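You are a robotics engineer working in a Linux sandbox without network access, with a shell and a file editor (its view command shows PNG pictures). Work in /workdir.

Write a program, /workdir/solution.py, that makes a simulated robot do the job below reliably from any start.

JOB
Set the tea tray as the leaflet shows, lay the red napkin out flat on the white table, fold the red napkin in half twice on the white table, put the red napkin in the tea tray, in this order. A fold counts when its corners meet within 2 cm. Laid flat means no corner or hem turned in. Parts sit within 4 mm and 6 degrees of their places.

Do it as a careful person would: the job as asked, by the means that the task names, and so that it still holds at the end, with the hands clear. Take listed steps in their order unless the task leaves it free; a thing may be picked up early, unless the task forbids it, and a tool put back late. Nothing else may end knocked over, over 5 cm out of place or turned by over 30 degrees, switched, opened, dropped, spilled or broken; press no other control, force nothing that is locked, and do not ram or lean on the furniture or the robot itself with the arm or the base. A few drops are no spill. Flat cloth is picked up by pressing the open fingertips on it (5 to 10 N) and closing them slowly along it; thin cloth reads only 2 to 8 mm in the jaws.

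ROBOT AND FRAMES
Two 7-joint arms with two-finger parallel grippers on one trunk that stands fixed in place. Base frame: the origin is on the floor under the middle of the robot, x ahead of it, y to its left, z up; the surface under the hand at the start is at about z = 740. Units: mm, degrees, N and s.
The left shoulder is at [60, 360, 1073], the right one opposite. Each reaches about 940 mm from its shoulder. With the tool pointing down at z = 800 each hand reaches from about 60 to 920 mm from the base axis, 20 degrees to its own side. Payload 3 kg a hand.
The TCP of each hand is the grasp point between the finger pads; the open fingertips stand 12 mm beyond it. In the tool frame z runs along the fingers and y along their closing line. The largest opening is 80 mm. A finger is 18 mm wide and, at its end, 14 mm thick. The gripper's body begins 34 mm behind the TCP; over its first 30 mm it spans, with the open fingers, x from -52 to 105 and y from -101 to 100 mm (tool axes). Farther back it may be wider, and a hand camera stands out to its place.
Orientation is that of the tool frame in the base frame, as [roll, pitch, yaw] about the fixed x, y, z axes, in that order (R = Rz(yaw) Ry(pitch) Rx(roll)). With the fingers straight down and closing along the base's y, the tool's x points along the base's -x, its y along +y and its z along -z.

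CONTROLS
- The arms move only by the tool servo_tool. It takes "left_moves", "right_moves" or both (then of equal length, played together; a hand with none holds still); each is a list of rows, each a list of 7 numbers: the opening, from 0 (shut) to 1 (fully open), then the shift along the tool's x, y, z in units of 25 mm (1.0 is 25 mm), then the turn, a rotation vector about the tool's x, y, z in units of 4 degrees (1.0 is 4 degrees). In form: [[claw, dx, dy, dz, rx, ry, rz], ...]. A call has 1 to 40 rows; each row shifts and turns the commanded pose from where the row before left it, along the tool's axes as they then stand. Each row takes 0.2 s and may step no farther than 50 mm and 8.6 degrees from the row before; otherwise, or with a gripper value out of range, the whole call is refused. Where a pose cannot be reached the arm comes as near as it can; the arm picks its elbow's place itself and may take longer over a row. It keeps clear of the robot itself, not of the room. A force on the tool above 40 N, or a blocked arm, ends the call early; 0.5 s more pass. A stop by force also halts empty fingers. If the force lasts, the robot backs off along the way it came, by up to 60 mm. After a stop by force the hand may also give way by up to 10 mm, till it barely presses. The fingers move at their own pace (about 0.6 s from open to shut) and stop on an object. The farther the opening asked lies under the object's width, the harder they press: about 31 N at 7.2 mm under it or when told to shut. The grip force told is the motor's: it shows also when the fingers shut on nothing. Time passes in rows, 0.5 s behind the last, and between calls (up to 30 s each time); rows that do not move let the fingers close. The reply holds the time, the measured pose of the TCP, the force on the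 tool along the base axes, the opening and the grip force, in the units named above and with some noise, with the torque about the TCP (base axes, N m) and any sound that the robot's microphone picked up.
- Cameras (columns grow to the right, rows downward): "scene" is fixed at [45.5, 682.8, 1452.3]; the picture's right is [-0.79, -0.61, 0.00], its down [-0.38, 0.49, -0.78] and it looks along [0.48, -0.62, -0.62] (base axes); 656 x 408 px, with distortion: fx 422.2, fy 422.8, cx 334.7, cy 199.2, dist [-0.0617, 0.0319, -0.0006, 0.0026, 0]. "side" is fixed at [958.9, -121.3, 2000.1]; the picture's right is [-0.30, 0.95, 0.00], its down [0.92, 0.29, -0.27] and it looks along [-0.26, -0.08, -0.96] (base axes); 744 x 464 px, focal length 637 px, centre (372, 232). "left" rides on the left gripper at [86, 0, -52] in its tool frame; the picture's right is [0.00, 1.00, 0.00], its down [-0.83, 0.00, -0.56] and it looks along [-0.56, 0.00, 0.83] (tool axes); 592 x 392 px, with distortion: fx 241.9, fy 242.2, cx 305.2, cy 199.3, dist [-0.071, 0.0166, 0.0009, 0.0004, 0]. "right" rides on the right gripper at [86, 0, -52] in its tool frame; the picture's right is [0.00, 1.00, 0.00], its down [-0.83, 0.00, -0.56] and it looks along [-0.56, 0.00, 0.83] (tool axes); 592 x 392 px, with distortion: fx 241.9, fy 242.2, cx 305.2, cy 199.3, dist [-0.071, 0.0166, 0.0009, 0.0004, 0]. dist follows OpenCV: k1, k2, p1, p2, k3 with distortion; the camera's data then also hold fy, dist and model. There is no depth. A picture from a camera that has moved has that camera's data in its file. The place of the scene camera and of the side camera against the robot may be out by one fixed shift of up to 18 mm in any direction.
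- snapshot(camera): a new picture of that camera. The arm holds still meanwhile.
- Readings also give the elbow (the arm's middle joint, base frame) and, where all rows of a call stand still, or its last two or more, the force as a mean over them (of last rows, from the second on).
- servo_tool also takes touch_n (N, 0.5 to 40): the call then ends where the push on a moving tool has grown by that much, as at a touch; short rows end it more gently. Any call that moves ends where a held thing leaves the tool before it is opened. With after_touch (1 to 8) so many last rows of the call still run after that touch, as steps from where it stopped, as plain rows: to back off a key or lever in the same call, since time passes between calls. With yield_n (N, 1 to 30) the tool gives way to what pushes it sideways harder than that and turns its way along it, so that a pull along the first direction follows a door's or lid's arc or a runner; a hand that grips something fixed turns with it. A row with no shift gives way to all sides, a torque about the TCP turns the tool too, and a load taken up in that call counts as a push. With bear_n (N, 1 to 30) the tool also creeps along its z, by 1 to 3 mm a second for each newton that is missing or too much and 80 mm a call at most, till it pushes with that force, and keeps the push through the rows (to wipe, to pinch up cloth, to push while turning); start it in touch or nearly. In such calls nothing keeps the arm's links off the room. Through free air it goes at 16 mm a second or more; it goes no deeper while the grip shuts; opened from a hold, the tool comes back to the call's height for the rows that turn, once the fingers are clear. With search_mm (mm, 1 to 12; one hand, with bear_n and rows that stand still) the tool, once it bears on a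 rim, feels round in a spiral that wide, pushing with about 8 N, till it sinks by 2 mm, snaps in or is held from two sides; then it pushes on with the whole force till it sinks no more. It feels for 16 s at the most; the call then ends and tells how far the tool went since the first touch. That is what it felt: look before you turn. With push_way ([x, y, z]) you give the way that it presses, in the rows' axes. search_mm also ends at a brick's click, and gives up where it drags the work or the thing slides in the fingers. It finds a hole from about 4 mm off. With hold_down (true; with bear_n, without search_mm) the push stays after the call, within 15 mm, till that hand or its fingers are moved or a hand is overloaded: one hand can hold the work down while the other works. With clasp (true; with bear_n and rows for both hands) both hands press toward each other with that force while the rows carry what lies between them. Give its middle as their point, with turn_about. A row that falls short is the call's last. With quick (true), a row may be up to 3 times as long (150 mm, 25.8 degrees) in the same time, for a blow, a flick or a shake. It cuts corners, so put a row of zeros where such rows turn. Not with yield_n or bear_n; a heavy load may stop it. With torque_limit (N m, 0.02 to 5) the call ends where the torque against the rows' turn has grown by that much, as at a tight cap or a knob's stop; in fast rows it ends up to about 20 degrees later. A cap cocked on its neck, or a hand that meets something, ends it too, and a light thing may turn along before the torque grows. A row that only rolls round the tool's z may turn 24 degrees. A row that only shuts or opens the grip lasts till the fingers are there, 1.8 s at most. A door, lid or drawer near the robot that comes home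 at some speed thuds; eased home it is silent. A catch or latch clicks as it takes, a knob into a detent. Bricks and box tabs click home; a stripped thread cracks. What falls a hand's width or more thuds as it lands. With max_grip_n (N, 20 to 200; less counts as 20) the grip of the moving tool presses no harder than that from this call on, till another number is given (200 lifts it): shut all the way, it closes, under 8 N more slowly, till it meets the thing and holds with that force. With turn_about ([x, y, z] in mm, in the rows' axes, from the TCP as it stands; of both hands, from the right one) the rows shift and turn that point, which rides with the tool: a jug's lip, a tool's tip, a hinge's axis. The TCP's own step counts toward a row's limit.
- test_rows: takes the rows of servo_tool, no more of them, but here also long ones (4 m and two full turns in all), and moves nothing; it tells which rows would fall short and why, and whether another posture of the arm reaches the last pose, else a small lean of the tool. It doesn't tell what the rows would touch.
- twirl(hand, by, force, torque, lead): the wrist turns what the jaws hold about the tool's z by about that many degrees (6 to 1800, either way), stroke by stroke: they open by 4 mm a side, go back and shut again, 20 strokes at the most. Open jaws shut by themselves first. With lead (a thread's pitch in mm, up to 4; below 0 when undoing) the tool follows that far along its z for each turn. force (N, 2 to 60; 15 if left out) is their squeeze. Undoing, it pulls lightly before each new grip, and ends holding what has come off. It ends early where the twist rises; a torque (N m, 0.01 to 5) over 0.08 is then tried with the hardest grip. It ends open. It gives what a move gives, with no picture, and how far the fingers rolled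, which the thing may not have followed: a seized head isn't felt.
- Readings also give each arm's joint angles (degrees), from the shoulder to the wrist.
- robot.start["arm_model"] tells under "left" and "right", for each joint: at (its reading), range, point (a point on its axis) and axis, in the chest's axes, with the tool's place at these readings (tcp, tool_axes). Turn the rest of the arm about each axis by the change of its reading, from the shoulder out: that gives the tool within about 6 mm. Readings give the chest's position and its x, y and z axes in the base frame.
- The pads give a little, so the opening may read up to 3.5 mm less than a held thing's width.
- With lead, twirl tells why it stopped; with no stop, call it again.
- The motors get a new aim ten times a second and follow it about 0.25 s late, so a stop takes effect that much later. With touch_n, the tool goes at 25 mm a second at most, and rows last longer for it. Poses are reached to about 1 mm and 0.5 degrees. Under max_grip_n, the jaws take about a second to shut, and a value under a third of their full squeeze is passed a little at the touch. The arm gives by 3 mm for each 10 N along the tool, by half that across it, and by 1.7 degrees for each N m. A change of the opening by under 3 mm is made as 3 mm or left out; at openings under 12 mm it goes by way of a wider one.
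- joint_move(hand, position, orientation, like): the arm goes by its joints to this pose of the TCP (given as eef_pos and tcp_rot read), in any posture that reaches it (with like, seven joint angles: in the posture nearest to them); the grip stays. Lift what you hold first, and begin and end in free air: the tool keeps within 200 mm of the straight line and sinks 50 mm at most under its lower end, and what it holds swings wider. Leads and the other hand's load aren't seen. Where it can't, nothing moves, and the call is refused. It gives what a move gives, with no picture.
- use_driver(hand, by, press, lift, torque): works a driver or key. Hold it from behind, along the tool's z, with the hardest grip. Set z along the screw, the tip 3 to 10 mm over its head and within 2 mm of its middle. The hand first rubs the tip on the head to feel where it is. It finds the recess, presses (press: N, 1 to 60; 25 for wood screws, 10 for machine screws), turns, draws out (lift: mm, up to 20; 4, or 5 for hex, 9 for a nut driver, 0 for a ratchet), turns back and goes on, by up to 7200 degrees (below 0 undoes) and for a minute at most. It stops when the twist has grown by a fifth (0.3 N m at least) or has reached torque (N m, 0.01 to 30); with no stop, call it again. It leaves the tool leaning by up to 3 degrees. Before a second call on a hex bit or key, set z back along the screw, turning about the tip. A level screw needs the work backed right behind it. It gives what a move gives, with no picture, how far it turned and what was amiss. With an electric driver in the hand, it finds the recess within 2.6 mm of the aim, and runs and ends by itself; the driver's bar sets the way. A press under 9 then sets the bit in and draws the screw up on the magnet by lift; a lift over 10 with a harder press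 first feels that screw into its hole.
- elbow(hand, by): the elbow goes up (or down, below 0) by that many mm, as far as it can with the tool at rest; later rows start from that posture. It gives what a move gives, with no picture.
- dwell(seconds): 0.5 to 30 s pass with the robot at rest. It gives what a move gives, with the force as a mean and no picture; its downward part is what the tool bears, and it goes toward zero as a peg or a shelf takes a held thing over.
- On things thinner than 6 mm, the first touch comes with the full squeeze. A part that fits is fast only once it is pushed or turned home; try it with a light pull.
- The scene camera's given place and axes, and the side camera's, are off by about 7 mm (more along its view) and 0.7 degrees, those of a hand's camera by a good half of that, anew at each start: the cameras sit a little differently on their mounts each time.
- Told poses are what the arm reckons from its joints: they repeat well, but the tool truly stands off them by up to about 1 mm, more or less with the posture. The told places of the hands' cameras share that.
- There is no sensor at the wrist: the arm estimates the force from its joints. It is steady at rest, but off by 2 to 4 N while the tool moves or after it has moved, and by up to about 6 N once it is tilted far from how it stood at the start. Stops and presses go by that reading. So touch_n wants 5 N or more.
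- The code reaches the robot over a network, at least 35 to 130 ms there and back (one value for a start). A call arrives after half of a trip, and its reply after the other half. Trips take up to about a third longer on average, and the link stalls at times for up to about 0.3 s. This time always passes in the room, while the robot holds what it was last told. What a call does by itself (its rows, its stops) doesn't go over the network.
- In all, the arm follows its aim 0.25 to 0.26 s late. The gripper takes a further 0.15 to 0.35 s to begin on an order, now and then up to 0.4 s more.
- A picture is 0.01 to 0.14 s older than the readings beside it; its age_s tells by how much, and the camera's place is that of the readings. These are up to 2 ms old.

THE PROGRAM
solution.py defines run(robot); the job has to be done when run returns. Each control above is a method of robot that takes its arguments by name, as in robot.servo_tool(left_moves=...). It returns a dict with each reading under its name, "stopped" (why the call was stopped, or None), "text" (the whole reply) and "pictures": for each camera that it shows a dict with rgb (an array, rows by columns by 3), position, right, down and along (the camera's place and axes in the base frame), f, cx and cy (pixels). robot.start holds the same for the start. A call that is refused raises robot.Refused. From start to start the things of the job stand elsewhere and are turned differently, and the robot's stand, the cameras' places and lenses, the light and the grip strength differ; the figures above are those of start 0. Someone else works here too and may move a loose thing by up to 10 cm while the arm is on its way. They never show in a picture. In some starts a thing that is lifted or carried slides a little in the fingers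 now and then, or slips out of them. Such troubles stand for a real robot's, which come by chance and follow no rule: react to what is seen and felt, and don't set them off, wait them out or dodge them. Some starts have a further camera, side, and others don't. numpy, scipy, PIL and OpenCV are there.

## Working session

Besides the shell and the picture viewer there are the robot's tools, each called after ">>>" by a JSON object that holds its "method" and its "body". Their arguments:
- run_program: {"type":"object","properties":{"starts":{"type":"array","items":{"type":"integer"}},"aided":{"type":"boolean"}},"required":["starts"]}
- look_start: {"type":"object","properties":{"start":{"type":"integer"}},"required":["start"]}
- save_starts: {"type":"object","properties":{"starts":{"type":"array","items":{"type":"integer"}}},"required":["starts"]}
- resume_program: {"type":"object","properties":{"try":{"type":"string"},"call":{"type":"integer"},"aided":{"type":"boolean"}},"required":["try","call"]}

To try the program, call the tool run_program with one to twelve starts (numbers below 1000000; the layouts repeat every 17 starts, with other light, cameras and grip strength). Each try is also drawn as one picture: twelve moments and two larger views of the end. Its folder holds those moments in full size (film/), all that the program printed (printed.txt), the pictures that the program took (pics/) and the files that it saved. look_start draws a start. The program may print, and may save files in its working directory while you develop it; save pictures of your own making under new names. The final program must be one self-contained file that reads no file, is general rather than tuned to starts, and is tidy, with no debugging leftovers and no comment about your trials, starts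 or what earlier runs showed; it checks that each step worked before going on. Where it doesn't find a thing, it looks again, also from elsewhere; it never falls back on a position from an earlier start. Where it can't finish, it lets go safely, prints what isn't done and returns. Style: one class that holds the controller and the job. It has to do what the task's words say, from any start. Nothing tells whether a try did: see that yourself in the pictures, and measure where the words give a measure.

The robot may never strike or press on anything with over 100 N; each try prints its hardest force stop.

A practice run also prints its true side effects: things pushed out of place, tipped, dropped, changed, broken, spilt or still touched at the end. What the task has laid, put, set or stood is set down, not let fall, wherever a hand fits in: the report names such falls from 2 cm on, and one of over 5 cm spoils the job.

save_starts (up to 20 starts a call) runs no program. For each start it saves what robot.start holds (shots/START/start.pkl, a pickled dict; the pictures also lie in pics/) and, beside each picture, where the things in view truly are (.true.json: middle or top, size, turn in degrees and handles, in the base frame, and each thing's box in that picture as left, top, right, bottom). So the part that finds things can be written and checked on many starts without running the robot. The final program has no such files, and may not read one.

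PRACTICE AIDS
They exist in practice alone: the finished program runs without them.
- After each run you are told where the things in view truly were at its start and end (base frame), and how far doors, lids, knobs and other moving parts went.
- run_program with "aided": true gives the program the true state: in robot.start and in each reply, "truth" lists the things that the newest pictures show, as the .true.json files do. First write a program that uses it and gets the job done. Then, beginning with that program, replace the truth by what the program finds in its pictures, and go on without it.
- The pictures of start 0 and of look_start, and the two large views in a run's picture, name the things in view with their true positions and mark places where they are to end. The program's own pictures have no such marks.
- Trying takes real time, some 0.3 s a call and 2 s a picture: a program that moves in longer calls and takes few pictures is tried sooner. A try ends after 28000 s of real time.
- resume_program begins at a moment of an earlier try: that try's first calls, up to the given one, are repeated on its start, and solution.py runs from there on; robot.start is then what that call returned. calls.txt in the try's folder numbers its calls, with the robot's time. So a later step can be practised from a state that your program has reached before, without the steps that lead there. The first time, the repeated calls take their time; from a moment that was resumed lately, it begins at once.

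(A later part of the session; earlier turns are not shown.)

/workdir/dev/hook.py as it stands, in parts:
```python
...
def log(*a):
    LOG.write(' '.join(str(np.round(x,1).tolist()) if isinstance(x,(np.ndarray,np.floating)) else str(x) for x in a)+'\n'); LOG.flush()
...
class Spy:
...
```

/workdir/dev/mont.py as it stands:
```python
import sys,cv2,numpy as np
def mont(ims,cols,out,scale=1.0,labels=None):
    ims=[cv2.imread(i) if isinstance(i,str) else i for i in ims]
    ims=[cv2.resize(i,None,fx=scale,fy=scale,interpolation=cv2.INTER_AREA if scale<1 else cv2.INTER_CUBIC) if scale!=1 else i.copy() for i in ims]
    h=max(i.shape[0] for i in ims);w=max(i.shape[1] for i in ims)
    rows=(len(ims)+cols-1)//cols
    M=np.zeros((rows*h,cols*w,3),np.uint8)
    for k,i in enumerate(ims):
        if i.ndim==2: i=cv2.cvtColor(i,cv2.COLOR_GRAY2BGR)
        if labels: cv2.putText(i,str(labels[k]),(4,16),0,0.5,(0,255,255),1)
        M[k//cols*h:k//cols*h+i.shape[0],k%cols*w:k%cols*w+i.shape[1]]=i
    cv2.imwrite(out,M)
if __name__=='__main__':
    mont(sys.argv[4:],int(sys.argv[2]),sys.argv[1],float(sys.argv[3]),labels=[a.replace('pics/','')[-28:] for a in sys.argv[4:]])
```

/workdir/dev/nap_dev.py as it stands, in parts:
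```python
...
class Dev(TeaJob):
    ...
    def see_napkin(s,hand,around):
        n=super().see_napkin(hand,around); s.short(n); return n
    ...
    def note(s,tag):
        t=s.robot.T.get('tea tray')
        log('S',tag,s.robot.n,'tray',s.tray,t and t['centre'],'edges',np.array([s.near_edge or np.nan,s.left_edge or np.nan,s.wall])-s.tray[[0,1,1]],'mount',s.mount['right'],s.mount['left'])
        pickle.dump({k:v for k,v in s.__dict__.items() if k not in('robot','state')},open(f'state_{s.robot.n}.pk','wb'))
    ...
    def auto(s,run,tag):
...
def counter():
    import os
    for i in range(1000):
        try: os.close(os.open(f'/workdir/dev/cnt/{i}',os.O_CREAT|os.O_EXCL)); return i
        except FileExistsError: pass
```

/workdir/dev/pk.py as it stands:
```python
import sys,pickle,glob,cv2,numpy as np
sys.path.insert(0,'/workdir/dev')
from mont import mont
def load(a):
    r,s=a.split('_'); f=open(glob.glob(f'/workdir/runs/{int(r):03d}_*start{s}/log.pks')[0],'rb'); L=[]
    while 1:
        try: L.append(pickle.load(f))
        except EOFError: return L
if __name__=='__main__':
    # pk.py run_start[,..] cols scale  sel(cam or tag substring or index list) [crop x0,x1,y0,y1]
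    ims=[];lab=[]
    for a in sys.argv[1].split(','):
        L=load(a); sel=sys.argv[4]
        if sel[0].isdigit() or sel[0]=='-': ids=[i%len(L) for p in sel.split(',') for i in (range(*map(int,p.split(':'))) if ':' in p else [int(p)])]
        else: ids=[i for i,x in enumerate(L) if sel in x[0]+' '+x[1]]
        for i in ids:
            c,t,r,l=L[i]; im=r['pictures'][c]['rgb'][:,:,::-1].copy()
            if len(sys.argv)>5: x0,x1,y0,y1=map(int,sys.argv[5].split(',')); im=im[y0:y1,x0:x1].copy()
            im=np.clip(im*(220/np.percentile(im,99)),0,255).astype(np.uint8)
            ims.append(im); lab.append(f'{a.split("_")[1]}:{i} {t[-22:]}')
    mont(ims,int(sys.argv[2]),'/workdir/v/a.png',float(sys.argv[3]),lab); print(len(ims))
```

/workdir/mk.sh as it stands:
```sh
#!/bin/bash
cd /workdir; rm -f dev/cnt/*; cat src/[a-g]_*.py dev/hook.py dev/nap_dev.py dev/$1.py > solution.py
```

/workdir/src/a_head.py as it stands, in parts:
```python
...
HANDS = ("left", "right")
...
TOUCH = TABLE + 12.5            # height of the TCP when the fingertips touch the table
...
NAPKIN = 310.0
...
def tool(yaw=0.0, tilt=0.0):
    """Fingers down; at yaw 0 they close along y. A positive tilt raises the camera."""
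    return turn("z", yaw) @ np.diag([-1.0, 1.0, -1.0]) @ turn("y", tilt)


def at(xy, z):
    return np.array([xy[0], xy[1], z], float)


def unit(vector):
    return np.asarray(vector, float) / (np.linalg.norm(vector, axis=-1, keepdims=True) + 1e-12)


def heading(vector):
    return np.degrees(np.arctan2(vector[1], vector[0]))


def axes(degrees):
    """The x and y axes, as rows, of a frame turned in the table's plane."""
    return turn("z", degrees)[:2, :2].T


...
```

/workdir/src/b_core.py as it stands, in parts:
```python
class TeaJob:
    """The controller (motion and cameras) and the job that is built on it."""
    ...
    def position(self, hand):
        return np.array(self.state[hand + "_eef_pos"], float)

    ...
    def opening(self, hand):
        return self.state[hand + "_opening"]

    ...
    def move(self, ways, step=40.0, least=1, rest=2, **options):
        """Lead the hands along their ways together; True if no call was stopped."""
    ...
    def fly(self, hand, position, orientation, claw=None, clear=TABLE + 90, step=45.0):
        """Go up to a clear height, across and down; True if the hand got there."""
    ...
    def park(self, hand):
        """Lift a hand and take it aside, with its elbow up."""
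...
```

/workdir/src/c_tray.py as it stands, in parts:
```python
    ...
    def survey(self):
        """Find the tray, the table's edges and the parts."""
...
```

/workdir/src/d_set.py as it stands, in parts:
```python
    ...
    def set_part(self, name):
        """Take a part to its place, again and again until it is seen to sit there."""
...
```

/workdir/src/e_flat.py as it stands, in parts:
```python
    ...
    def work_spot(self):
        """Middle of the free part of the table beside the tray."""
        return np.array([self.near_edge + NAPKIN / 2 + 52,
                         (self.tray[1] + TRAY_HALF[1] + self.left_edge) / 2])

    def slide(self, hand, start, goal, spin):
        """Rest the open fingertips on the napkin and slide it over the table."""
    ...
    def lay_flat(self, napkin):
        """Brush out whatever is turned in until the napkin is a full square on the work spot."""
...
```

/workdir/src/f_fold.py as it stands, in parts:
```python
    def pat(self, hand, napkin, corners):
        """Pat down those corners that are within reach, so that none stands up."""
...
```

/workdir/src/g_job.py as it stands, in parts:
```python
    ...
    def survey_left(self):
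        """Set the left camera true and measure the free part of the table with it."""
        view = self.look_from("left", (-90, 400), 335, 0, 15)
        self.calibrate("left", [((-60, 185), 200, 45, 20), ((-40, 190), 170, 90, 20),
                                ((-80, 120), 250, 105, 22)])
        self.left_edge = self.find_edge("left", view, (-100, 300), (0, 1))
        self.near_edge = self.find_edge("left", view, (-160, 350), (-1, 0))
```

>>> {"method": "run_program", "body": {"starts": [36,38,39,40,42,44], "aided": true}}

```text
start 36: the program crashed; ended at 547 s after 264 calls; force stops 0; side effects: none; picture: runs/059_start36/film.png
truly, at the start (base frame, mm): tea glass middle [459.0, -109.0, 784.0], turned 72.0 degrees; tea infuser middle [479.0, -539.0, 776.0], turned -97.0 degrees; sugar pot middle [464.0, -427.0, 768.0], turned -91.0 degrees; sugar pot lid middle [456.0, -192.0, 756.0], turned 86.0 degrees; milk jug middle [457.0, -340.0, 774.0], turned -67.0 degrees; red napkin middle [684.0, 133.0, 744.0], its own corners [[712.0, 90.0, 741.0], [844.0, 268.0, 741.0], [643.0, 113.0, 741.0], [520.0, 7.0, 741.0]], 71% lying open; white table top [725.0, -217.0, 740.0], turned 90.0 degrees; tea tray top [675.0, -262.0, 747.0], turned -90.0 degrees; tea tray middle [675.0, -310.0, 750.0], turned -90.0 degrees
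truly, at the end (base frame, mm): tea glass middle [761.0, -439.0, 791.0], turned 73.0 degrees; tea infuser middle [479.0, -539.0, 776.0], turned -97.0 degrees; sugar pot middle [464.0, -427.0, 768.0], turned -91.0 degrees; sugar pot lid middle [456.0, -192.0, 756.0], turned 86.0 degrees; milk jug middle [457.0, -340.0, 774.0], turned -67.0 degrees; red napkin middle [625.0, 85.0, 743.0], its own corners [[757.0, -73.0, 741.0], [762.0, 232.0, 741.0], [482.0, 234.0, 742.0], [498.0, -73.0, 741.0]], 84% lying open; white table top [725.0, -217.0, 740.0], turned 90.0 degrees; tea tray top [675.0, -262.0, 747.0], turned -90.0 degrees; tea tray middle [675.0, -310.0, 750.0], turned -90.0 degrees
truly, parts that move: pizza box right back ear turns from 90 (shut) to 0 (open) degrees: 0 at the start, 0 to 0 on the way, 0 at the end; pizza box right lid wing turns from 90 (shut) to 0 (open) degrees: 0 at the start, 0 to 0 on the way, 0 at the end; pizza box right side turns from 90 (shut) to 0 (open) degrees: 0 at the start, 0 to 0 on the way, 0 at the end; pizza box back wall turns from 90 (shut) to 0 (open) degrees: -0 at the start, -0 to -0 on the way, -0 at the end; pizza box lid turns from 90 (shut) to 0 (open) degrees: 0 at the start, 0 to 0 on the way, 0 at the end; pizza box lid flap turns from 90 (shut) to 0 (open) degrees: 0 at the start, 0 to 0 on the way, 0 at the end; pizza box left lid wing turns from 90 (shut) to 0 (open) degrees: 0 at the start, 0 to 0 on the way, 0 at the end
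Traceback (most recent call last):
  File "solution.py", line 1025, in run
    for c in combos[k%2*12:][:12]: s.trial(*c)
                                   ~~~~~~~^^^^
  File "solution.py", line 1001, in trial
    self.park('right'); self.lay_flat(TeaJob.see_napkin(self,'left',self.work_spot())); log('T relay',np.array(sides))
                        ~~~~~~~~~~~~~^^^^^^^^^^^^^^^^^^^^^^^^^^^^^^^^^^^^^^^^^^^^^^^^^
  File "solution.py", line 749, in lay_flat
    raise RuntimeError("the napkin does not lie flat")
RuntimeError: the napkin does not lie flat

start 38: the program crashed; ended at 559 s after 265 calls; force stops 0; side effects: none; picture: runs/059_start38/film.png
truly, at the start (base frame, mm): tea glass middle [372.0, -89.0, 784.0], turned 69.0 degrees; tea infuser middle [379.0, -534.0, 776.0], turned -179.0 degrees; sugar pot middle [490.0, -608.0, 768.0], turned -135.0 degrees; sugar pot lid middle [388.0, -200.0, 756.0], turned 163.0 degrees; milk jug middle [329.0, -315.0, 774.0], turned 27.0 degrees; red napkin middle [588.0, 85.0, 744.0], its own corners [[623.0, 48.0, 741.0], [724.0, 243.0, 741.0], [551.0, 58.0, 741.0], [447.0, -65.0, 741.0]], 70% lying open; white table top [625.0, -217.0, 740.0], turned 90.0 degrees; tea tray top [575.0, -262.0, 747.0], turned -90.0 degrees; tea tray middle [575.0, -310.0, 750.0], turned -90.0 degrees; leaflet middle [846.0, -321.0, 873.0], turned -89.0 degrees
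truly, at the end (base frame, mm): tea glass middle [662.0, -438.0, 791.0], turned 69.0 degrees; tea infuser middle [379.0, -534.0, 776.0], turned -179.0 degrees; sugar pot middle [490.0, -608.0, 768.0], turned -135.0 degrees; sugar pot lid middle [388.0, -200.0, 756.0], turned 163.0 degrees; milk jug middle [329.0, -315.0, 774.0], turned 27.0 degrees; red napkin middle [487.0, 105.0, 742.0], its own corners [[622.0, -50.0, 741.0], [598.0, 259.0, 741.0], [349.0, 249.0, 741.0], [404.0, -56.0, 741.0]], 74% lying open; white table top [625.0, -217.0, 740.0], turned 90.0 degrees; tea tray top [575.0, -262.0, 747.0], turned -90.0 degrees; tea tray middle [575.0, -310.0, 750.0], turned -90.0 degrees
truly, parts that move: pizza box right lid wing turns from 90 (shut) to 0 (open) degrees: 0 at the start, 0 to 0 on the way, 0 at the end; pizza box back wall turns from 90 (shut) to 0 (open) degrees: -0 at the start, -0 to -0 on the way, -0 at the end; pizza box lid turns from 90 (shut) to 0 (open) degrees: 0 at the start, 0 to 0 on the way, 0 at the end; pizza box lid flap turns from 90 (shut) to 0 (open) degrees: 0 at the start, 0 to 0 on the way, 0 at the end; pizza box left lid wing turns from 90 (shut) to 0 (open) degrees: 0 at the start, 0 to 0 on the way, 0 at the end
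Traceback (most recent call last):
  File "solution.py", line 1025, in run
    for c in combos[k%2*12:][:12]: s.trial(*c)
                                   ~~~~~~~^^^^
  File "solution.py", line 1001, in trial
    self.park('right'); self.lay_flat(TeaJob.see_napkin(self,'left',self.work_spot())); log('T relay',np.array(sides))
                        ~~~~~~~~~~~~~^^^^^^^^^^^^^^^^^^^^^^^^^^^^^^^^^^^^^^^^^^^^^^^^^
  File "solution.py", line 749, in lay_flat
    raise RuntimeError("the napkin does not lie flat")
RuntimeError: the napkin does not lie flat

start 39: the program crashed; ended at 540 s after 264 calls; force stops 0; side effects: none; picture: runs/059_start39/film.png
truly, at the start (base frame, mm): tea glass middle [466.0, -47.0, 784.0], turned -137.0 degrees; tea infuser middle [492.0, -502.0, 776.0], turned -153.0 degrees; sugar pot middle [471.0, -365.0, 768.0], turned -169.0 degrees; sugar pot lid middle [452.0, -154.0, 756.0], turned -41.0 degrees; milk jug middle [461.0, -252.0, 774.0], turned 153.0 degrees; red napkin middle [624.0, 192.0, 744.0], its own corners [[663.0, 162.0, 741.0], [733.0, 370.0, 741.0], [591.0, 160.0, 741.0], [507.0, 21.0, 741.0]], 71% lying open; white table top [725.0, -167.0, 740.0], turned 90.0 degrees; tea tray top [675.0, -212.0, 747.0], turned -90.0 degrees; tea tray middle [675.0, -260.0, 750.0], turned -90.0 degrees
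truly, at the end (base frame, mm): tea glass middle [761.0, -390.0, 791.0], turned -137.0 degrees; tea infuser middle [492.0, -502.0, 776.0], turned -153.0 degrees; sugar pot middle [471.0, -365.0, 768.0], turned -169.0 degrees; sugar pot lid middle [452.0, -154.0, 756.0], turned -41.0 degrees; milk jug middle [461.0, -252.0, 774.0], turned 153.0 degrees; red napkin middle [617.0, 143.0, 743.0], its own corners [[746.0, -11.0, 741.0], [755.0, 290.0, 741.0], [472.0, 279.0, 746.0], [532.0, -26.0, 741.0]], 79% lying open; white table top [725.0, -167.0, 740.0], turned 90.0 degrees; tea tray top [675.0, -212.0, 747.0], turned -90.0 degrees
truly, parts that move: pizza box right lid wing turns from 90 (shut) to 0 (open) degrees: 0 at the start, 0 to 0 on the way, 0 at the end; pizza box lid turns from 90 (shut) to 0 (open) degrees: 0 at the start, 0 to 0 on the way, 0 at the end; pizza box lid flap turns from 90 (shut) to 0 (open) degrees: 0 at the start, 0 to 0 on the way, 0 at the end; pizza box left lid wing turns from 90 (shut) to 0 (open) degrees: 0 at the start, 0 to 0 on the way, 0 at the end; pizza box back wall turns from 90 (shut) to 0 (open) degrees: -0 at the start, -0 to -0 on the way, -0 at the end
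Traceback (most recent call last):
  File "solution.py", line 1025, in run
    for c in combos[k%2*12:][:12]: s.trial(*c)
                                   ~~~~~~~^^^^
  File "solution.py", line 1001, in trial
    self.park('right'); self.lay_flat(TeaJob.see_napkin(self,'left',self.work_spot())); log('T relay',np.array(sides))
                        ~~~~~~~~~~~~~^^^^^^^^^^^^^^^^^^^^^^^^^^^^^^^^^^^^^^^^^^^^^^^^^
  File "solution.py", line 749, in lay_flat
    raise RuntimeError("the napkin does not lie flat")
RuntimeError: the napkin does not lie flat

start 40: the program crashed; ended at 536 s after 264 calls; force stops 0; side effects: none; picture: runs/059_start40/film.png
truly, at the start (base frame, mm): tea glass middle [416.0, 10.0, 784.0], turned 124.0 degrees; tea infuser middle [437.0, -465.0, 776.0], turned 53.0 degrees; sugar pot middle [417.0, -356.0, 768.0], turned 29.0 degrees; sugar pot lid middle [424.0, -104.0, 756.0], turned 105.0 degrees; milk jug middle [437.0, -193.0, 774.0], turned 101.0 degrees; red napkin middle [546.0, 214.0, 744.0], its own corners [[584.0, 180.0, 741.0], [671.0, 381.0, 741.0], [512.0, 185.0, 741.0], [416.0, 53.0, 741.0]], 70% lying open; white table top [675.0, -117.0, 740.0], turned 90.0 degrees; tea tray top [625.0, -162.0, 747.0], turned -90.0 degrees; tea tray middle [625.0, -210.0, 750.0], turned -90.0 degrees; leaflet middle [891.0, -250.0, 873.0], turned -87.0 degrees
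truly, at the end (base frame, mm): tea glass middle [712.0, -339.0, 791.0], turned 124.0 degrees; tea infuser middle [437.0, -465.0, 776.0], turned 53.0 degrees; sugar pot middle [417.0, -356.0, 768.0], turned 29.0 degrees; sugar pot lid middle [424.0, -104.0, 756.0], turned 105.0 degrees; milk jug middle [437.0, -193.0, 774.0], turned 101.0 degrees; red napkin middle [544.0, 200.0, 742.0], its own corners [[664.0, 29.0, 741.0], [672.0, 336.0, 741.0], [434.0, 370.0, 741.0], [420.0, 54.0, 741.0]], 78% lying open; white table top [675.0, -117.0, 740.0], turned 90.0 degrees; tea tray top [625.0, -162.0, 747.0], turned -90.0 degrees
truly, parts that move: pizza box right lid wing turns from 90 (shut) to 0 (open) degrees: 0 at the start, 0 to 0 on the way, 0 at the end; pizza box lid turns from 90 (shut) to 0 (open) degrees: 0 at the start, 0 to 0 on the way, 0 at the end; pizza box lid flap turns from 90 (shut) to 0 (open) degrees: 0 at the start, 0 to 0 on the way, 0 at the end; pizza box back wall turns from 90 (shut) to 0 (open) degrees: -0 at the start, -0 to -0 on the way, -0 at the end; pizza box left lid wing turns from 90 (shut) to 0 (open) degrees: 0 at the start, 0 to 0 on the way, 0 at the end; pizza box left back ear turns from 90 (shut) to 0 (open) degrees: 0 at the start, 0 to 0 on the way, 0 at the end
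Traceback (most recent call last):
  File "solution.py", line 1025, in run
    for c in combos[k%2*12:][:12]: s.trial(*c)
                                   ~~~~~~~^^^^
  File "solution.py", line 1001, in trial
    self.park('right'); self.lay_flat(TeaJob.see_napkin(self,'left',self.work_spot())); log('T relay',np.array(sides))
                        ~~~~~~~~~~~~~^^^^^^^^^^^^^^^^^^^^^^^^^^^^^^^^^^^^^^^^^^^^^^^^^
  File "solution.py", line 749, in lay_flat
    raise RuntimeError("the napkin does not lie flat")
RuntimeError: the napkin does not lie flat

start 42: the program crashed; ended at 618 s after 290 calls; force stops 0; side effects: none; picture: runs/059_start42/film.png
truly, at the start (base frame, mm): tea glass middle [434.0, -35.0, 784.0], turned 114.0 degrees; tea infuser middle [467.0, -451.0, 776.0], turned 146.0 degrees; sugar pot middle [435.0, -319.0, 768.0], turned 94.0 degrees; sugar pot lid middle [401.0, -123.0, 756.0], turned 78.0 degrees; milk jug middle [443.0, -208.0, 774.0], turned -90.0 degrees; red napkin middle [637.0, 171.0, 744.0], its own corners [[671.0, 133.0, 741.0], [777.0, 326.0, 741.0], [600.0, 146.0, 741.0], [492.0, 25.0, 741.0]], 70% lying open; white table top [675.0, -117.0, 740.0], turned 90.0 degrees; tea tray top [625.0, -162.0, 747.0], turned -90.0 degrees; tea tray middle [625.0, -210.0, 750.0], turned -90.0 degrees; leaflet middle [892.0, -188.0, 873.0], turned -89.0 degrees
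truly, at the end (base frame, mm): tea glass middle [714.0, -339.0, 791.0], turned 114.0 degrees; tea infuser middle [467.0, -451.0, 776.0], turned 146.0 degrees; sugar pot middle [435.0, -319.0, 768.0], turned 94.0 degrees; sugar pot lid middle [401.0, -123.0, 756.0], turned 78.0 degrees; milk jug middle [443.0, -208.0, 774.0], turned -90.0 degrees; red napkin middle [589.0, 200.0, 742.0], its own corners [[707.0, 35.0, 741.0], [744.0, 346.0, 741.0], [426.0, 337.0, 741.0], [489.0, 29.0, 741.0]], 88% lying open; white table top [675.0, -117.0, 740.0], turned 90.0 degrees; tea tray top [625.0, -162.0, 747.0], turned -90.0 degrees
truly, parts that move: pizza box right lid wing turns from 90 (shut) to 0 (open) degrees: 0 at the start, 0 to 0 on the way, 0 at the end; pizza box right back ear turns from 90 (shut) to 0 (open) degrees: 0 at the start, 0 to 0 on the way, 0 at the end; pizza box lid turns from 90 (shut) to 0 (open) degrees: 0 at the start, 0 to 0 on the way, 0 at the end; pizza box lid flap turns from 90 (shut) to 0 (open) degrees: 0 at the start, 0 to 0 on the way, 0 at the end; pizza box back wall turns from 90 (shut) to 0 (open) degrees: -0 at the start, -0 to -0 on the way, -0 at the end; pizza box right side turns from 90 (shut) to 0 (open) degrees: 0 at the start, 0 to 0 on the way, 0 at the end; pizza box left lid wing turns from 90 (shut) to 0 (open) degrees: 0 at the start, 0 to 0 on the way, 0 at the end; pizza box left back ear turns from 90 (shut) to 0 (open) degrees: 0 at the start, 0 to 0 on the way, 0 at the end
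Traceback (most recent call last):
  File "solution.py", line 1025, in run
    for c in combos[k%2*12:][:12]: s.trial(*c)
                                   ~~~~~~~^^^^
  File "solution.py", line 1001, in trial
    self.park('right'); self.lay_flat(TeaJob.see_napkin(self,'left',self.work_spot())); log('T relay',np.array(sides))
                        ~~~~~~~~~~~~~^^^^^^^^^^^^^^^^^^^^^^^^^^^^^^^^^^^^^^^^^^^^^^^^^
  File "solution.py", line 749, in lay_flat
    raise RuntimeError("the napkin does not lie flat")
RuntimeError: the napkin does not lie flat

start 44: the program crashed; ended at 557 s after 264 calls; force stops 0; side effects: none; picture: runs/059_start44/film.png
truly, at the start (base frame, mm): tea glass middle [419.0, 82.0, 784.0], turned -104.0 degrees; tea infuser middle [539.0, -453.0, 776.0], turned 56.0 degrees; sugar pot middle [481.0, -341.0, 768.0], turned 2.0 degrees; sugar pot lid middle [477.0, -37.0, 756.0], turned 53.0 degrees; milk jug middle [488.0, -256.0, 774.0], turned -174.0 degrees; red napkin middle [611.0, 226.0, 744.0], its own corners [[643.0, 189.0, 741.0], [757.0, 375.0, 741.0], [572.0, 202.0, 741.0], [460.0, 85.0, 741.0]], 72% lying open; white table top [725.0, -117.0, 740.0], turned 90.0 degrees; tea tray top [675.0, -162.0, 747.0], turned -90.0 degrees; tea tray middle [675.0, -210.0, 750.0], turned -90.0 degrees
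truly, at the end (base frame, mm): tea glass middle [761.0, -338.0, 791.0], turned -105.0 degrees; tea infuser middle [539.0, -453.0, 776.0], turned 56.0 degrees; sugar pot middle [481.0, -341.0, 768.0], turned 2.0 degrees; sugar pot lid middle [477.0, -37.0, 756.0], turned 53.0 degrees; milk jug middle [488.0, -256.0, 774.0], turned -174.0 degrees; red napkin middle [621.0, 191.0, 744.0], its own corners [[712.0, 30.0, 742.0], [745.0, 335.0, 741.0], [484.0, 330.0, 741.0], [553.0, 24.0, 741.0]], 70% lying open; white table top [725.0, -117.0, 740.0], turned 90.0 degrees; tea tray top [675.0, -162.0, 747.0], turned -90.0 degrees
truly, parts that move: pizza box right lid wing turns from 90 (shut) to 0 (open) degrees: 0 at the start, 0 to 0 on the way, 0 at the end; pizza box lid turns from 90 (shut) to 0 (open) degrees: 0 at the start, 0 to 0 on the way, 0 at the end; pizza box lid flap turns from 90 (shut) to 0 (open) degrees: 0 at the start, 0 to 0 on the way, 0 at the end; pizza box back wall turns from 90 (shut) to 0 (open) degrees: -0 at the start, -0 to -0 on the way, -0 at the end; pizza box left lid wing turns from 90 (shut) to 0 (open) degrees: 0 at the start, 0 to 0 on the way, 0 at the end
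Traceback (most recent call last):
  File "solution.py", line 1025, in run
    for c in combos[k%2*12:][:12]: s.trial(*c)
                                   ~~~~~~~^^^^
  File "solution.py", line 1001, in trial
    self.park('right'); self.lay_flat(TeaJob.see_napkin(self,'left',self.work_spot())); log('T relay',np.array(sides))
                        ~~~~~~~~~~~~~^^^^^^^^^^^^^^^^^^^^^^^^^^^^^^^^^^^^^^^^^^^^^^^^^
  File "solution.py", line 749, in lay_flat
    raise RuntimeError("the napkin does not lie flat")
RuntimeError: the napkin does not lie flat
```

```bash
cd /workdir; grep -hE "^T " runs/059_*/log.txt; python3 dev/pk.py 59_36,59_38,59_39,59_40,59_42,59_44 6 0.45 " w"; cp v/a.png v/b.png; python3 dev/pk.py 59_36,59_38,59_39,59_40,59_42,59_44 6 0.7 -1 130,480,20,290
```

```text
T 52 20 5 7 6 L 96 136 2.3 R 112 113 2.3 sides 307 306
T 62 20 -5 7 6 L 132 102 2.4 R 99 116 2.2 sides 309 309
T 40 20 5 7 6 L 114 117 1.9 R 106 112 2.1 sides 308 308
T 52 8 0 7 6 L 115 120 2.0 R 112 118 1.8 sides 306 308
T 32 20 0 7 6 L 162 149 0.0 R 110 115 1.9 sides 314 304
T relay [290.5, 305.0, 315.1, 313.0]
T 32 8 5 7 6 L 114 133 1.6 R 105 119 1.4 sides 316 294
T 62 20 -5 7 6 L 130 100 2.2 R 91 95 2.2 sides 312 303
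14
6
```

View /workdir/v/b.png

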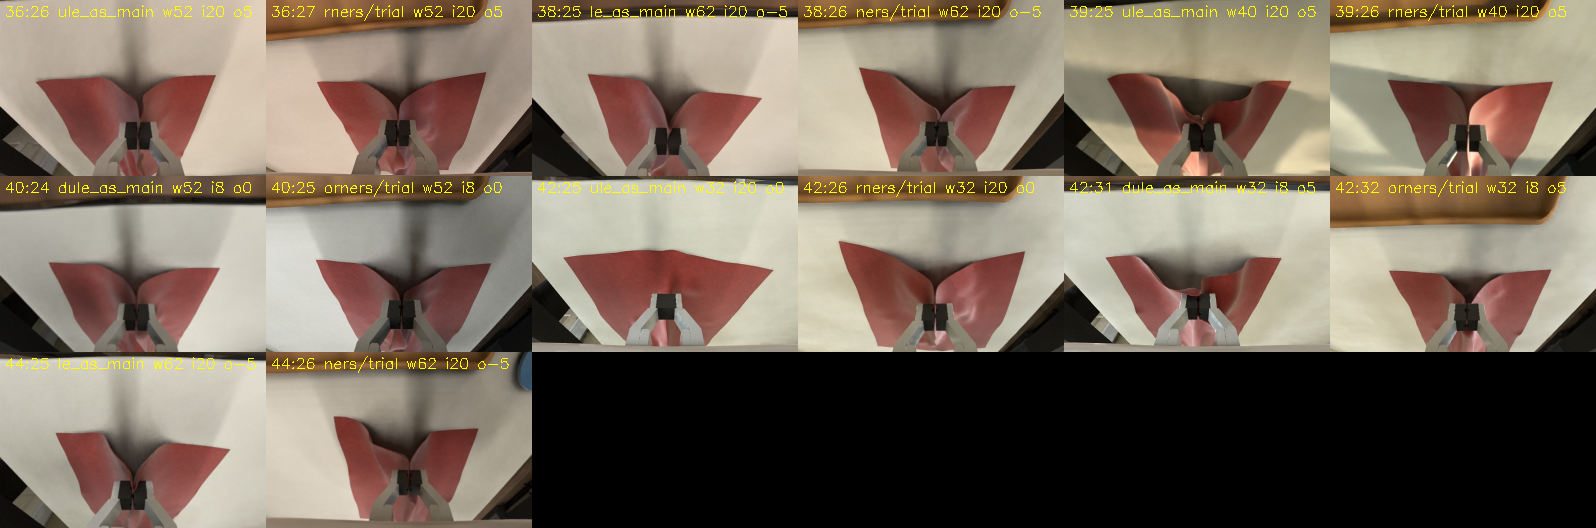

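View /workdir/v/a.png

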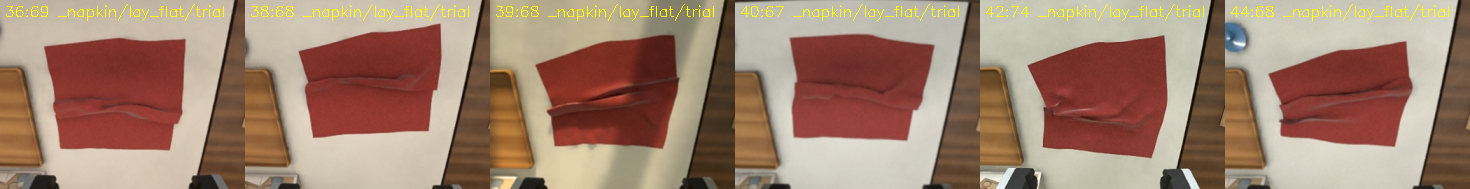

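```bash
cd /workdir; cat > dev/stretch.py <<'E'
class X(Dev):
    def stretch(self, napkin):
        """Press near two opposite hems with both hands and draw them apart, which opens pleats."""
        along, across = axes(napkin["yaw"])
        local = (napkin["outline"] - napkin["centre"]) @ axes(napkin["yaw"]).T
        lanes = {shift: local[np.abs(local[:, 0] - shift) < 10, 1] for shift in (-90, 0, 50)}
        shift = min(lanes, key=lambda shift: np.ptp(lanes[shift]))
        slack = (NAPKIN + 3 - np.ptp(lanes[shift])) / 2 + 4
        sides = {"left": (1, lanes[shift].max()), "right": (-1, lanes[shift].min())}
        def spot(hand, out): return napkin["centre"] + along * shift + across * (sides[hand][1] + sides[hand][0] * (out - 25))
        for hand in HANDS:
            self.fly(hand, at(spot(hand, 0), TOUCH + 30), tool(napkin["yaw"] - 90 * sides[hand][0]), 0.8)
        self.move({hand: [(at(spot(hand, 0), TOUCH + 5), None, None)] for hand in HANDS}, rest=0)
        self.move({hand: [(None, None, None), (at(spot(hand, slack), self.position(hand)[2]), None, None)] for hand in HANDS}, least=[6,5], step=6, rest=1, bear_n=4)
        log('T stretch',shift,slack,self.state['left_contact_force'],self.state['right_contact_force'],self.state['stopped'])
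        self.move({hand: [(self.position(hand) + [0, 0, 50], None, None)] for hand in HANDS}, rest=0)
        self.park("right")
E
cat dev/stretch.py - > dev/e32.py <<'E'
def run(robot):
    s=X(Spy(robot)); s.auto(59,'flat' ); home=s.work_spot()
    n=s.see_napkin('left',home); s.slide('left',n['centre'],home,90-n['yaw'])
    for i in range(3): n=s.see_napkin('left',home); s.stretch(n)
    s.see_napkin('left',home)
E
./mk.sh e32; grep -n "^T " runs/059_start44/log.txt; grep -E "park right" runs/059_start44/log.txt | tail -1 | cut -c1-60
```

```text
113:T 62 20 -5 7 6 L 130 100 2.2 R 91 95 2.2 sides 312 303
  #102 [212] joint_move swing/park right [399.9, -450.0, 107
```

>>> {"method": "resume_program", "body": {"try": "059_start44", "call": 102, "aided": true}}

```text
start 44: the program ran to its end; ended at 300 s after 39 calls; force stops 0; side effects: none; picture: runs/060_start44/film.png
truly, at the start (base frame, mm): tea glass middle [419.0, 82.0, 784.0], turned -104.0 degrees; tea infuser middle [539.0, -453.0, 776.0], turned 56.0 degrees; sugar pot middle [481.0, -341.0, 768.0], turned 2.0 degrees; sugar pot lid middle [477.0, -37.0, 756.0], turned 53.0 degrees; milk jug middle [488.0, -256.0, 774.0], turned -174.0 degrees; red napkin middle [611.0, 226.0, 744.0], its own corners [[643.0, 189.0, 741.0], [757.0, 375.0, 741.0], [572.0, 202.0, 741.0], [460.0, 85.0, 741.0]], 72% lying open; white table top [725.0, -117.0, 740.0], turned 90.0 degrees; tea tray top [675.0, -162.0, 747.0], turned -90.0 degrees; tea tray middle [675.0, -210.0, 750.0], turned -90.0 degrees
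truly, at the end (base frame, mm): tea glass middle [761.0, -338.0, 791.0], turned -105.0 degrees; tea infuser middle [539.0, -453.0, 776.0], turned 56.0 degrees; sugar pot middle [481.0, -341.0, 768.0], turned 2.0 degrees; sugar pot lid middle [477.0, -37.0, 756.0], turned 53.0 degrees; milk jug middle [488.0, -256.0, 774.0], turned -174.0 degrees; red napkin middle [613.0, 214.0, 741.0], its own corners [[785.0, 354.0, 741.0], [482.0, 383.0, 741.0], [442.0, 73.0, 741.0], [750.0, 52.0, 741.0]], 97% lying open; white table top [725.0, -117.0, 740.0], turned 90.0 degrees; tea tray top [675.0, -162.0, 747.0], turned -90.0 degrees
truly, parts that move: pizza box right lid wing turns from 90 (shut) to 0 (open) degrees: 0 at the start, 0 to 0 on the way, 0 at the end; pizza box lid turns from 90 (shut) to 0 (open) degrees: 0 at the start, 0 to 0 on the way, 0 at the end; pizza box lid flap turns from 90 (shut) to 0 (open) degrees: 0 at the start, 0 to 0 on the way, 0 at the end; pizza box back wall turns from 90 (shut) to 0 (open) degrees: -0 at the start, -0 to -0 on the way, -0 at the end; pizza box left lid wing turns from 90 (shut) to 0 (open) degrees: 0 at the start, 0 to 0 on the way, 0 at the end
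```

```bash
cd /workdir; grep -hE "^(T|F2|N|C) |TEXT" runs/060_*/log.txt | cut -c1-170; python3 dev/pk.py 60_44 5 0.8 see_ 130,480,20,290
```

```text
N c[-74. 398.] yaw -8.0 size [265. 332.] gap 75 area 0.69 | [745 335](-33,-305,2) (0,0,1) (-261,-5,1) (-192,-311,1) top 771.0 max 377
N c[-69. 406.] yaw -12.5 size [327. 259.] gap 69 area 0.67 | [472 353](301,-70,1) (0,0,1) (-15,-258,1) (289,-228,1) top 769.0 max 368
     TEXT ['right hand out of reach, approached as far as the arm can: row 15 (row 15: the arm would meet the other arm; short by 20.0 mm and 2.0 degrees)']
     TEXT ['right hand out of reach, approached as far as the arm can: row 1 (row 1: the arm would meet the other arm; short by 18.0 mm and 0.0 degrees)']
T stretch 50 58.1 [1.0, -3.8, 3.2] [0.9, 2.9, 3.4] None
N c[-59. 421.] yaw -3.5 size [321. 318.] gap 24 area 0.95 | [483 382](302,-35,1) (0,0,1) (-39,-307,1) (267,-324,1) top 751.0 max 436
T stretch -90 7.5 [-0.3, -3.6, 3.0] [0.8, 1.9, 4.1] None
N c[-63. 421.] yaw -7.0 size [311. 321.] gap 23 area 0.96 | [480 385](305,-38,1) (0,0,1) (-37,-315,1) (270,-328,1) top 751.0 max 440
T stretch 50 6.1 [0.1, -3.5, 3.7] [-0.2, 3.7, 2.9] None
N c[-62. 422.] yaw -7.0 size [310. 324.] gap 19 area 0.97 | [482 383](303,-29,1) (0,0,1) (-40,-310,1) (268,-331,1) top 749.0 max 443
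5
```

View /workdir/v/a.png

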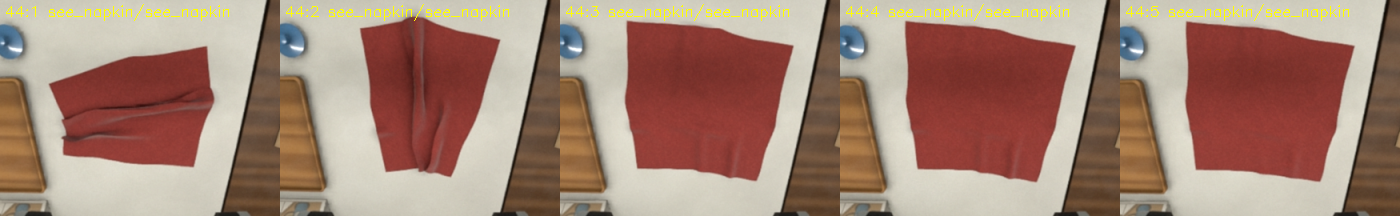

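```bash
cd /workdir; cat dev/stretch.py - > dev/e33.py <<'E'
    def corners(s,cam='scene'):
        s.robot.snapshot(camera=cam); return np.array(s.robot.T['red napkin']['own_corners'])
    def trial(self, wide, inset, off, force=7, rows=6):
        home=self.work_spot()
        for i in range(3):
            C=self.corners()[:,:2]; sides=np.array([np.linalg.norm(C[i]-C[i-1]) for i in range(4)])
            across=unit(C[1]+C[2]-C[0]-C[3]); along=np.array([across[1],-across[0]]); yaw=heading(along)
            if min(sides)>299 and abs(yaw)<8 and np.linalg.norm(C.mean(0)-home)<30: break
            log('T relay',sides); self.park('right'); n=TeaJob.see_napkin(self,'left',home)
            if min(sides)<=299:
                self.slide('left',n['centre'],home,90-yaw); n=TeaJob.see_napkin(self,'left',home); self.stretch(n); C=self.corners()[:,:2]; yaw=heading(C[1]+C[2]-C[0]-C[3])%360-90
            self.slide('left',C.mean(0),home,-yaw)
        else: raise RuntimeError('x')
        grips = {"left": (C[1]+C[2]) / 2 - across * inset+along*off, "right": (C[0]+C[3]) / 2 + across * inset+along*off}
        poses = {"left": tool(yaw - 90), "right": tool(yaw + 90)}
        def both(*points, claw=None, **options):
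            return self.move({hand: [(at(grips[hand] + along * shift, TOUCH + height), poses[hand], claw) for shift, height in points] for hand in HANDS}, **options)
        for hand in HANDS:
            if np.linalg.norm(self.position(hand)[:2]-grips[hand])>60: self.fly(hand, at(grips[hand], TOUCH + 35), poses[hand], wide/80)
        both((0,35),(0, 7.5), claw=wide/80,rest=2)
        self.move({hand: [(None, None, None), (None, None, 0.0)] for hand in HANDS}, least=[7, rows], rest=3, bear_n=force)
        both((0, 5), (0, 5), (0, 35), least=[1, 2, 4], rest=2)
        self.robot.tag=f' w{wide} i{inset} o{off}'
        self.robot.snapshot(camera='left'); D=self.corners('right')
        self.robot.tag=''
        d=lambda i,h: abs((D[i,:2]-grips[h])@along)
        log('T',wide,inset,off,'L %.0f %.0f %.1f R %.0f %.0f %.1f'%(d(1,'left')-d(2,'left')+2*off,d(1,'left')+d(2,'left'),self.opening('left'),d(0,'right')-d(3,'right')+2*off,d(0,'right')+d(3,'right'),self.opening('right')),'sides %.0f %.0f'%(np.linalg.norm(C[1]-C[2]),np.linalg.norm(C[0]-C[3])))
        both((0,5),step=6,rest=0)
        self.move({hand: [(None, None, None), (None, None, 0.3),(None, None, 0.9)] for hand in HANDS}, least=[4, 3,6], rest=2, bear_n=6)
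        both((0,35),rest=0)
import itertools
def run(robot):
    s=X(Spy(robot)); k=counter()
    combos=list(itertools.product((36,44),(5,20,27),(-4,0,4))); np.random.RandomState(k//2).shuffle(combos)
    try:
        s.survey(); s.set_part('tea glass'); s.park('right'); s.survey_left()
        n=s.lay_flat(s.see_napkin('left',s.work_spot())); s.pat('left',n,n['corners']); s.note('flat'); s.see_napkin('left',s.work_spot())
        for c in combos[k%2*9:][:9]: s.trial(*c)
    except RuntimeError as e: log('S FAILED',e)
E
./mk.sh e33
```

```text
(no output)
```

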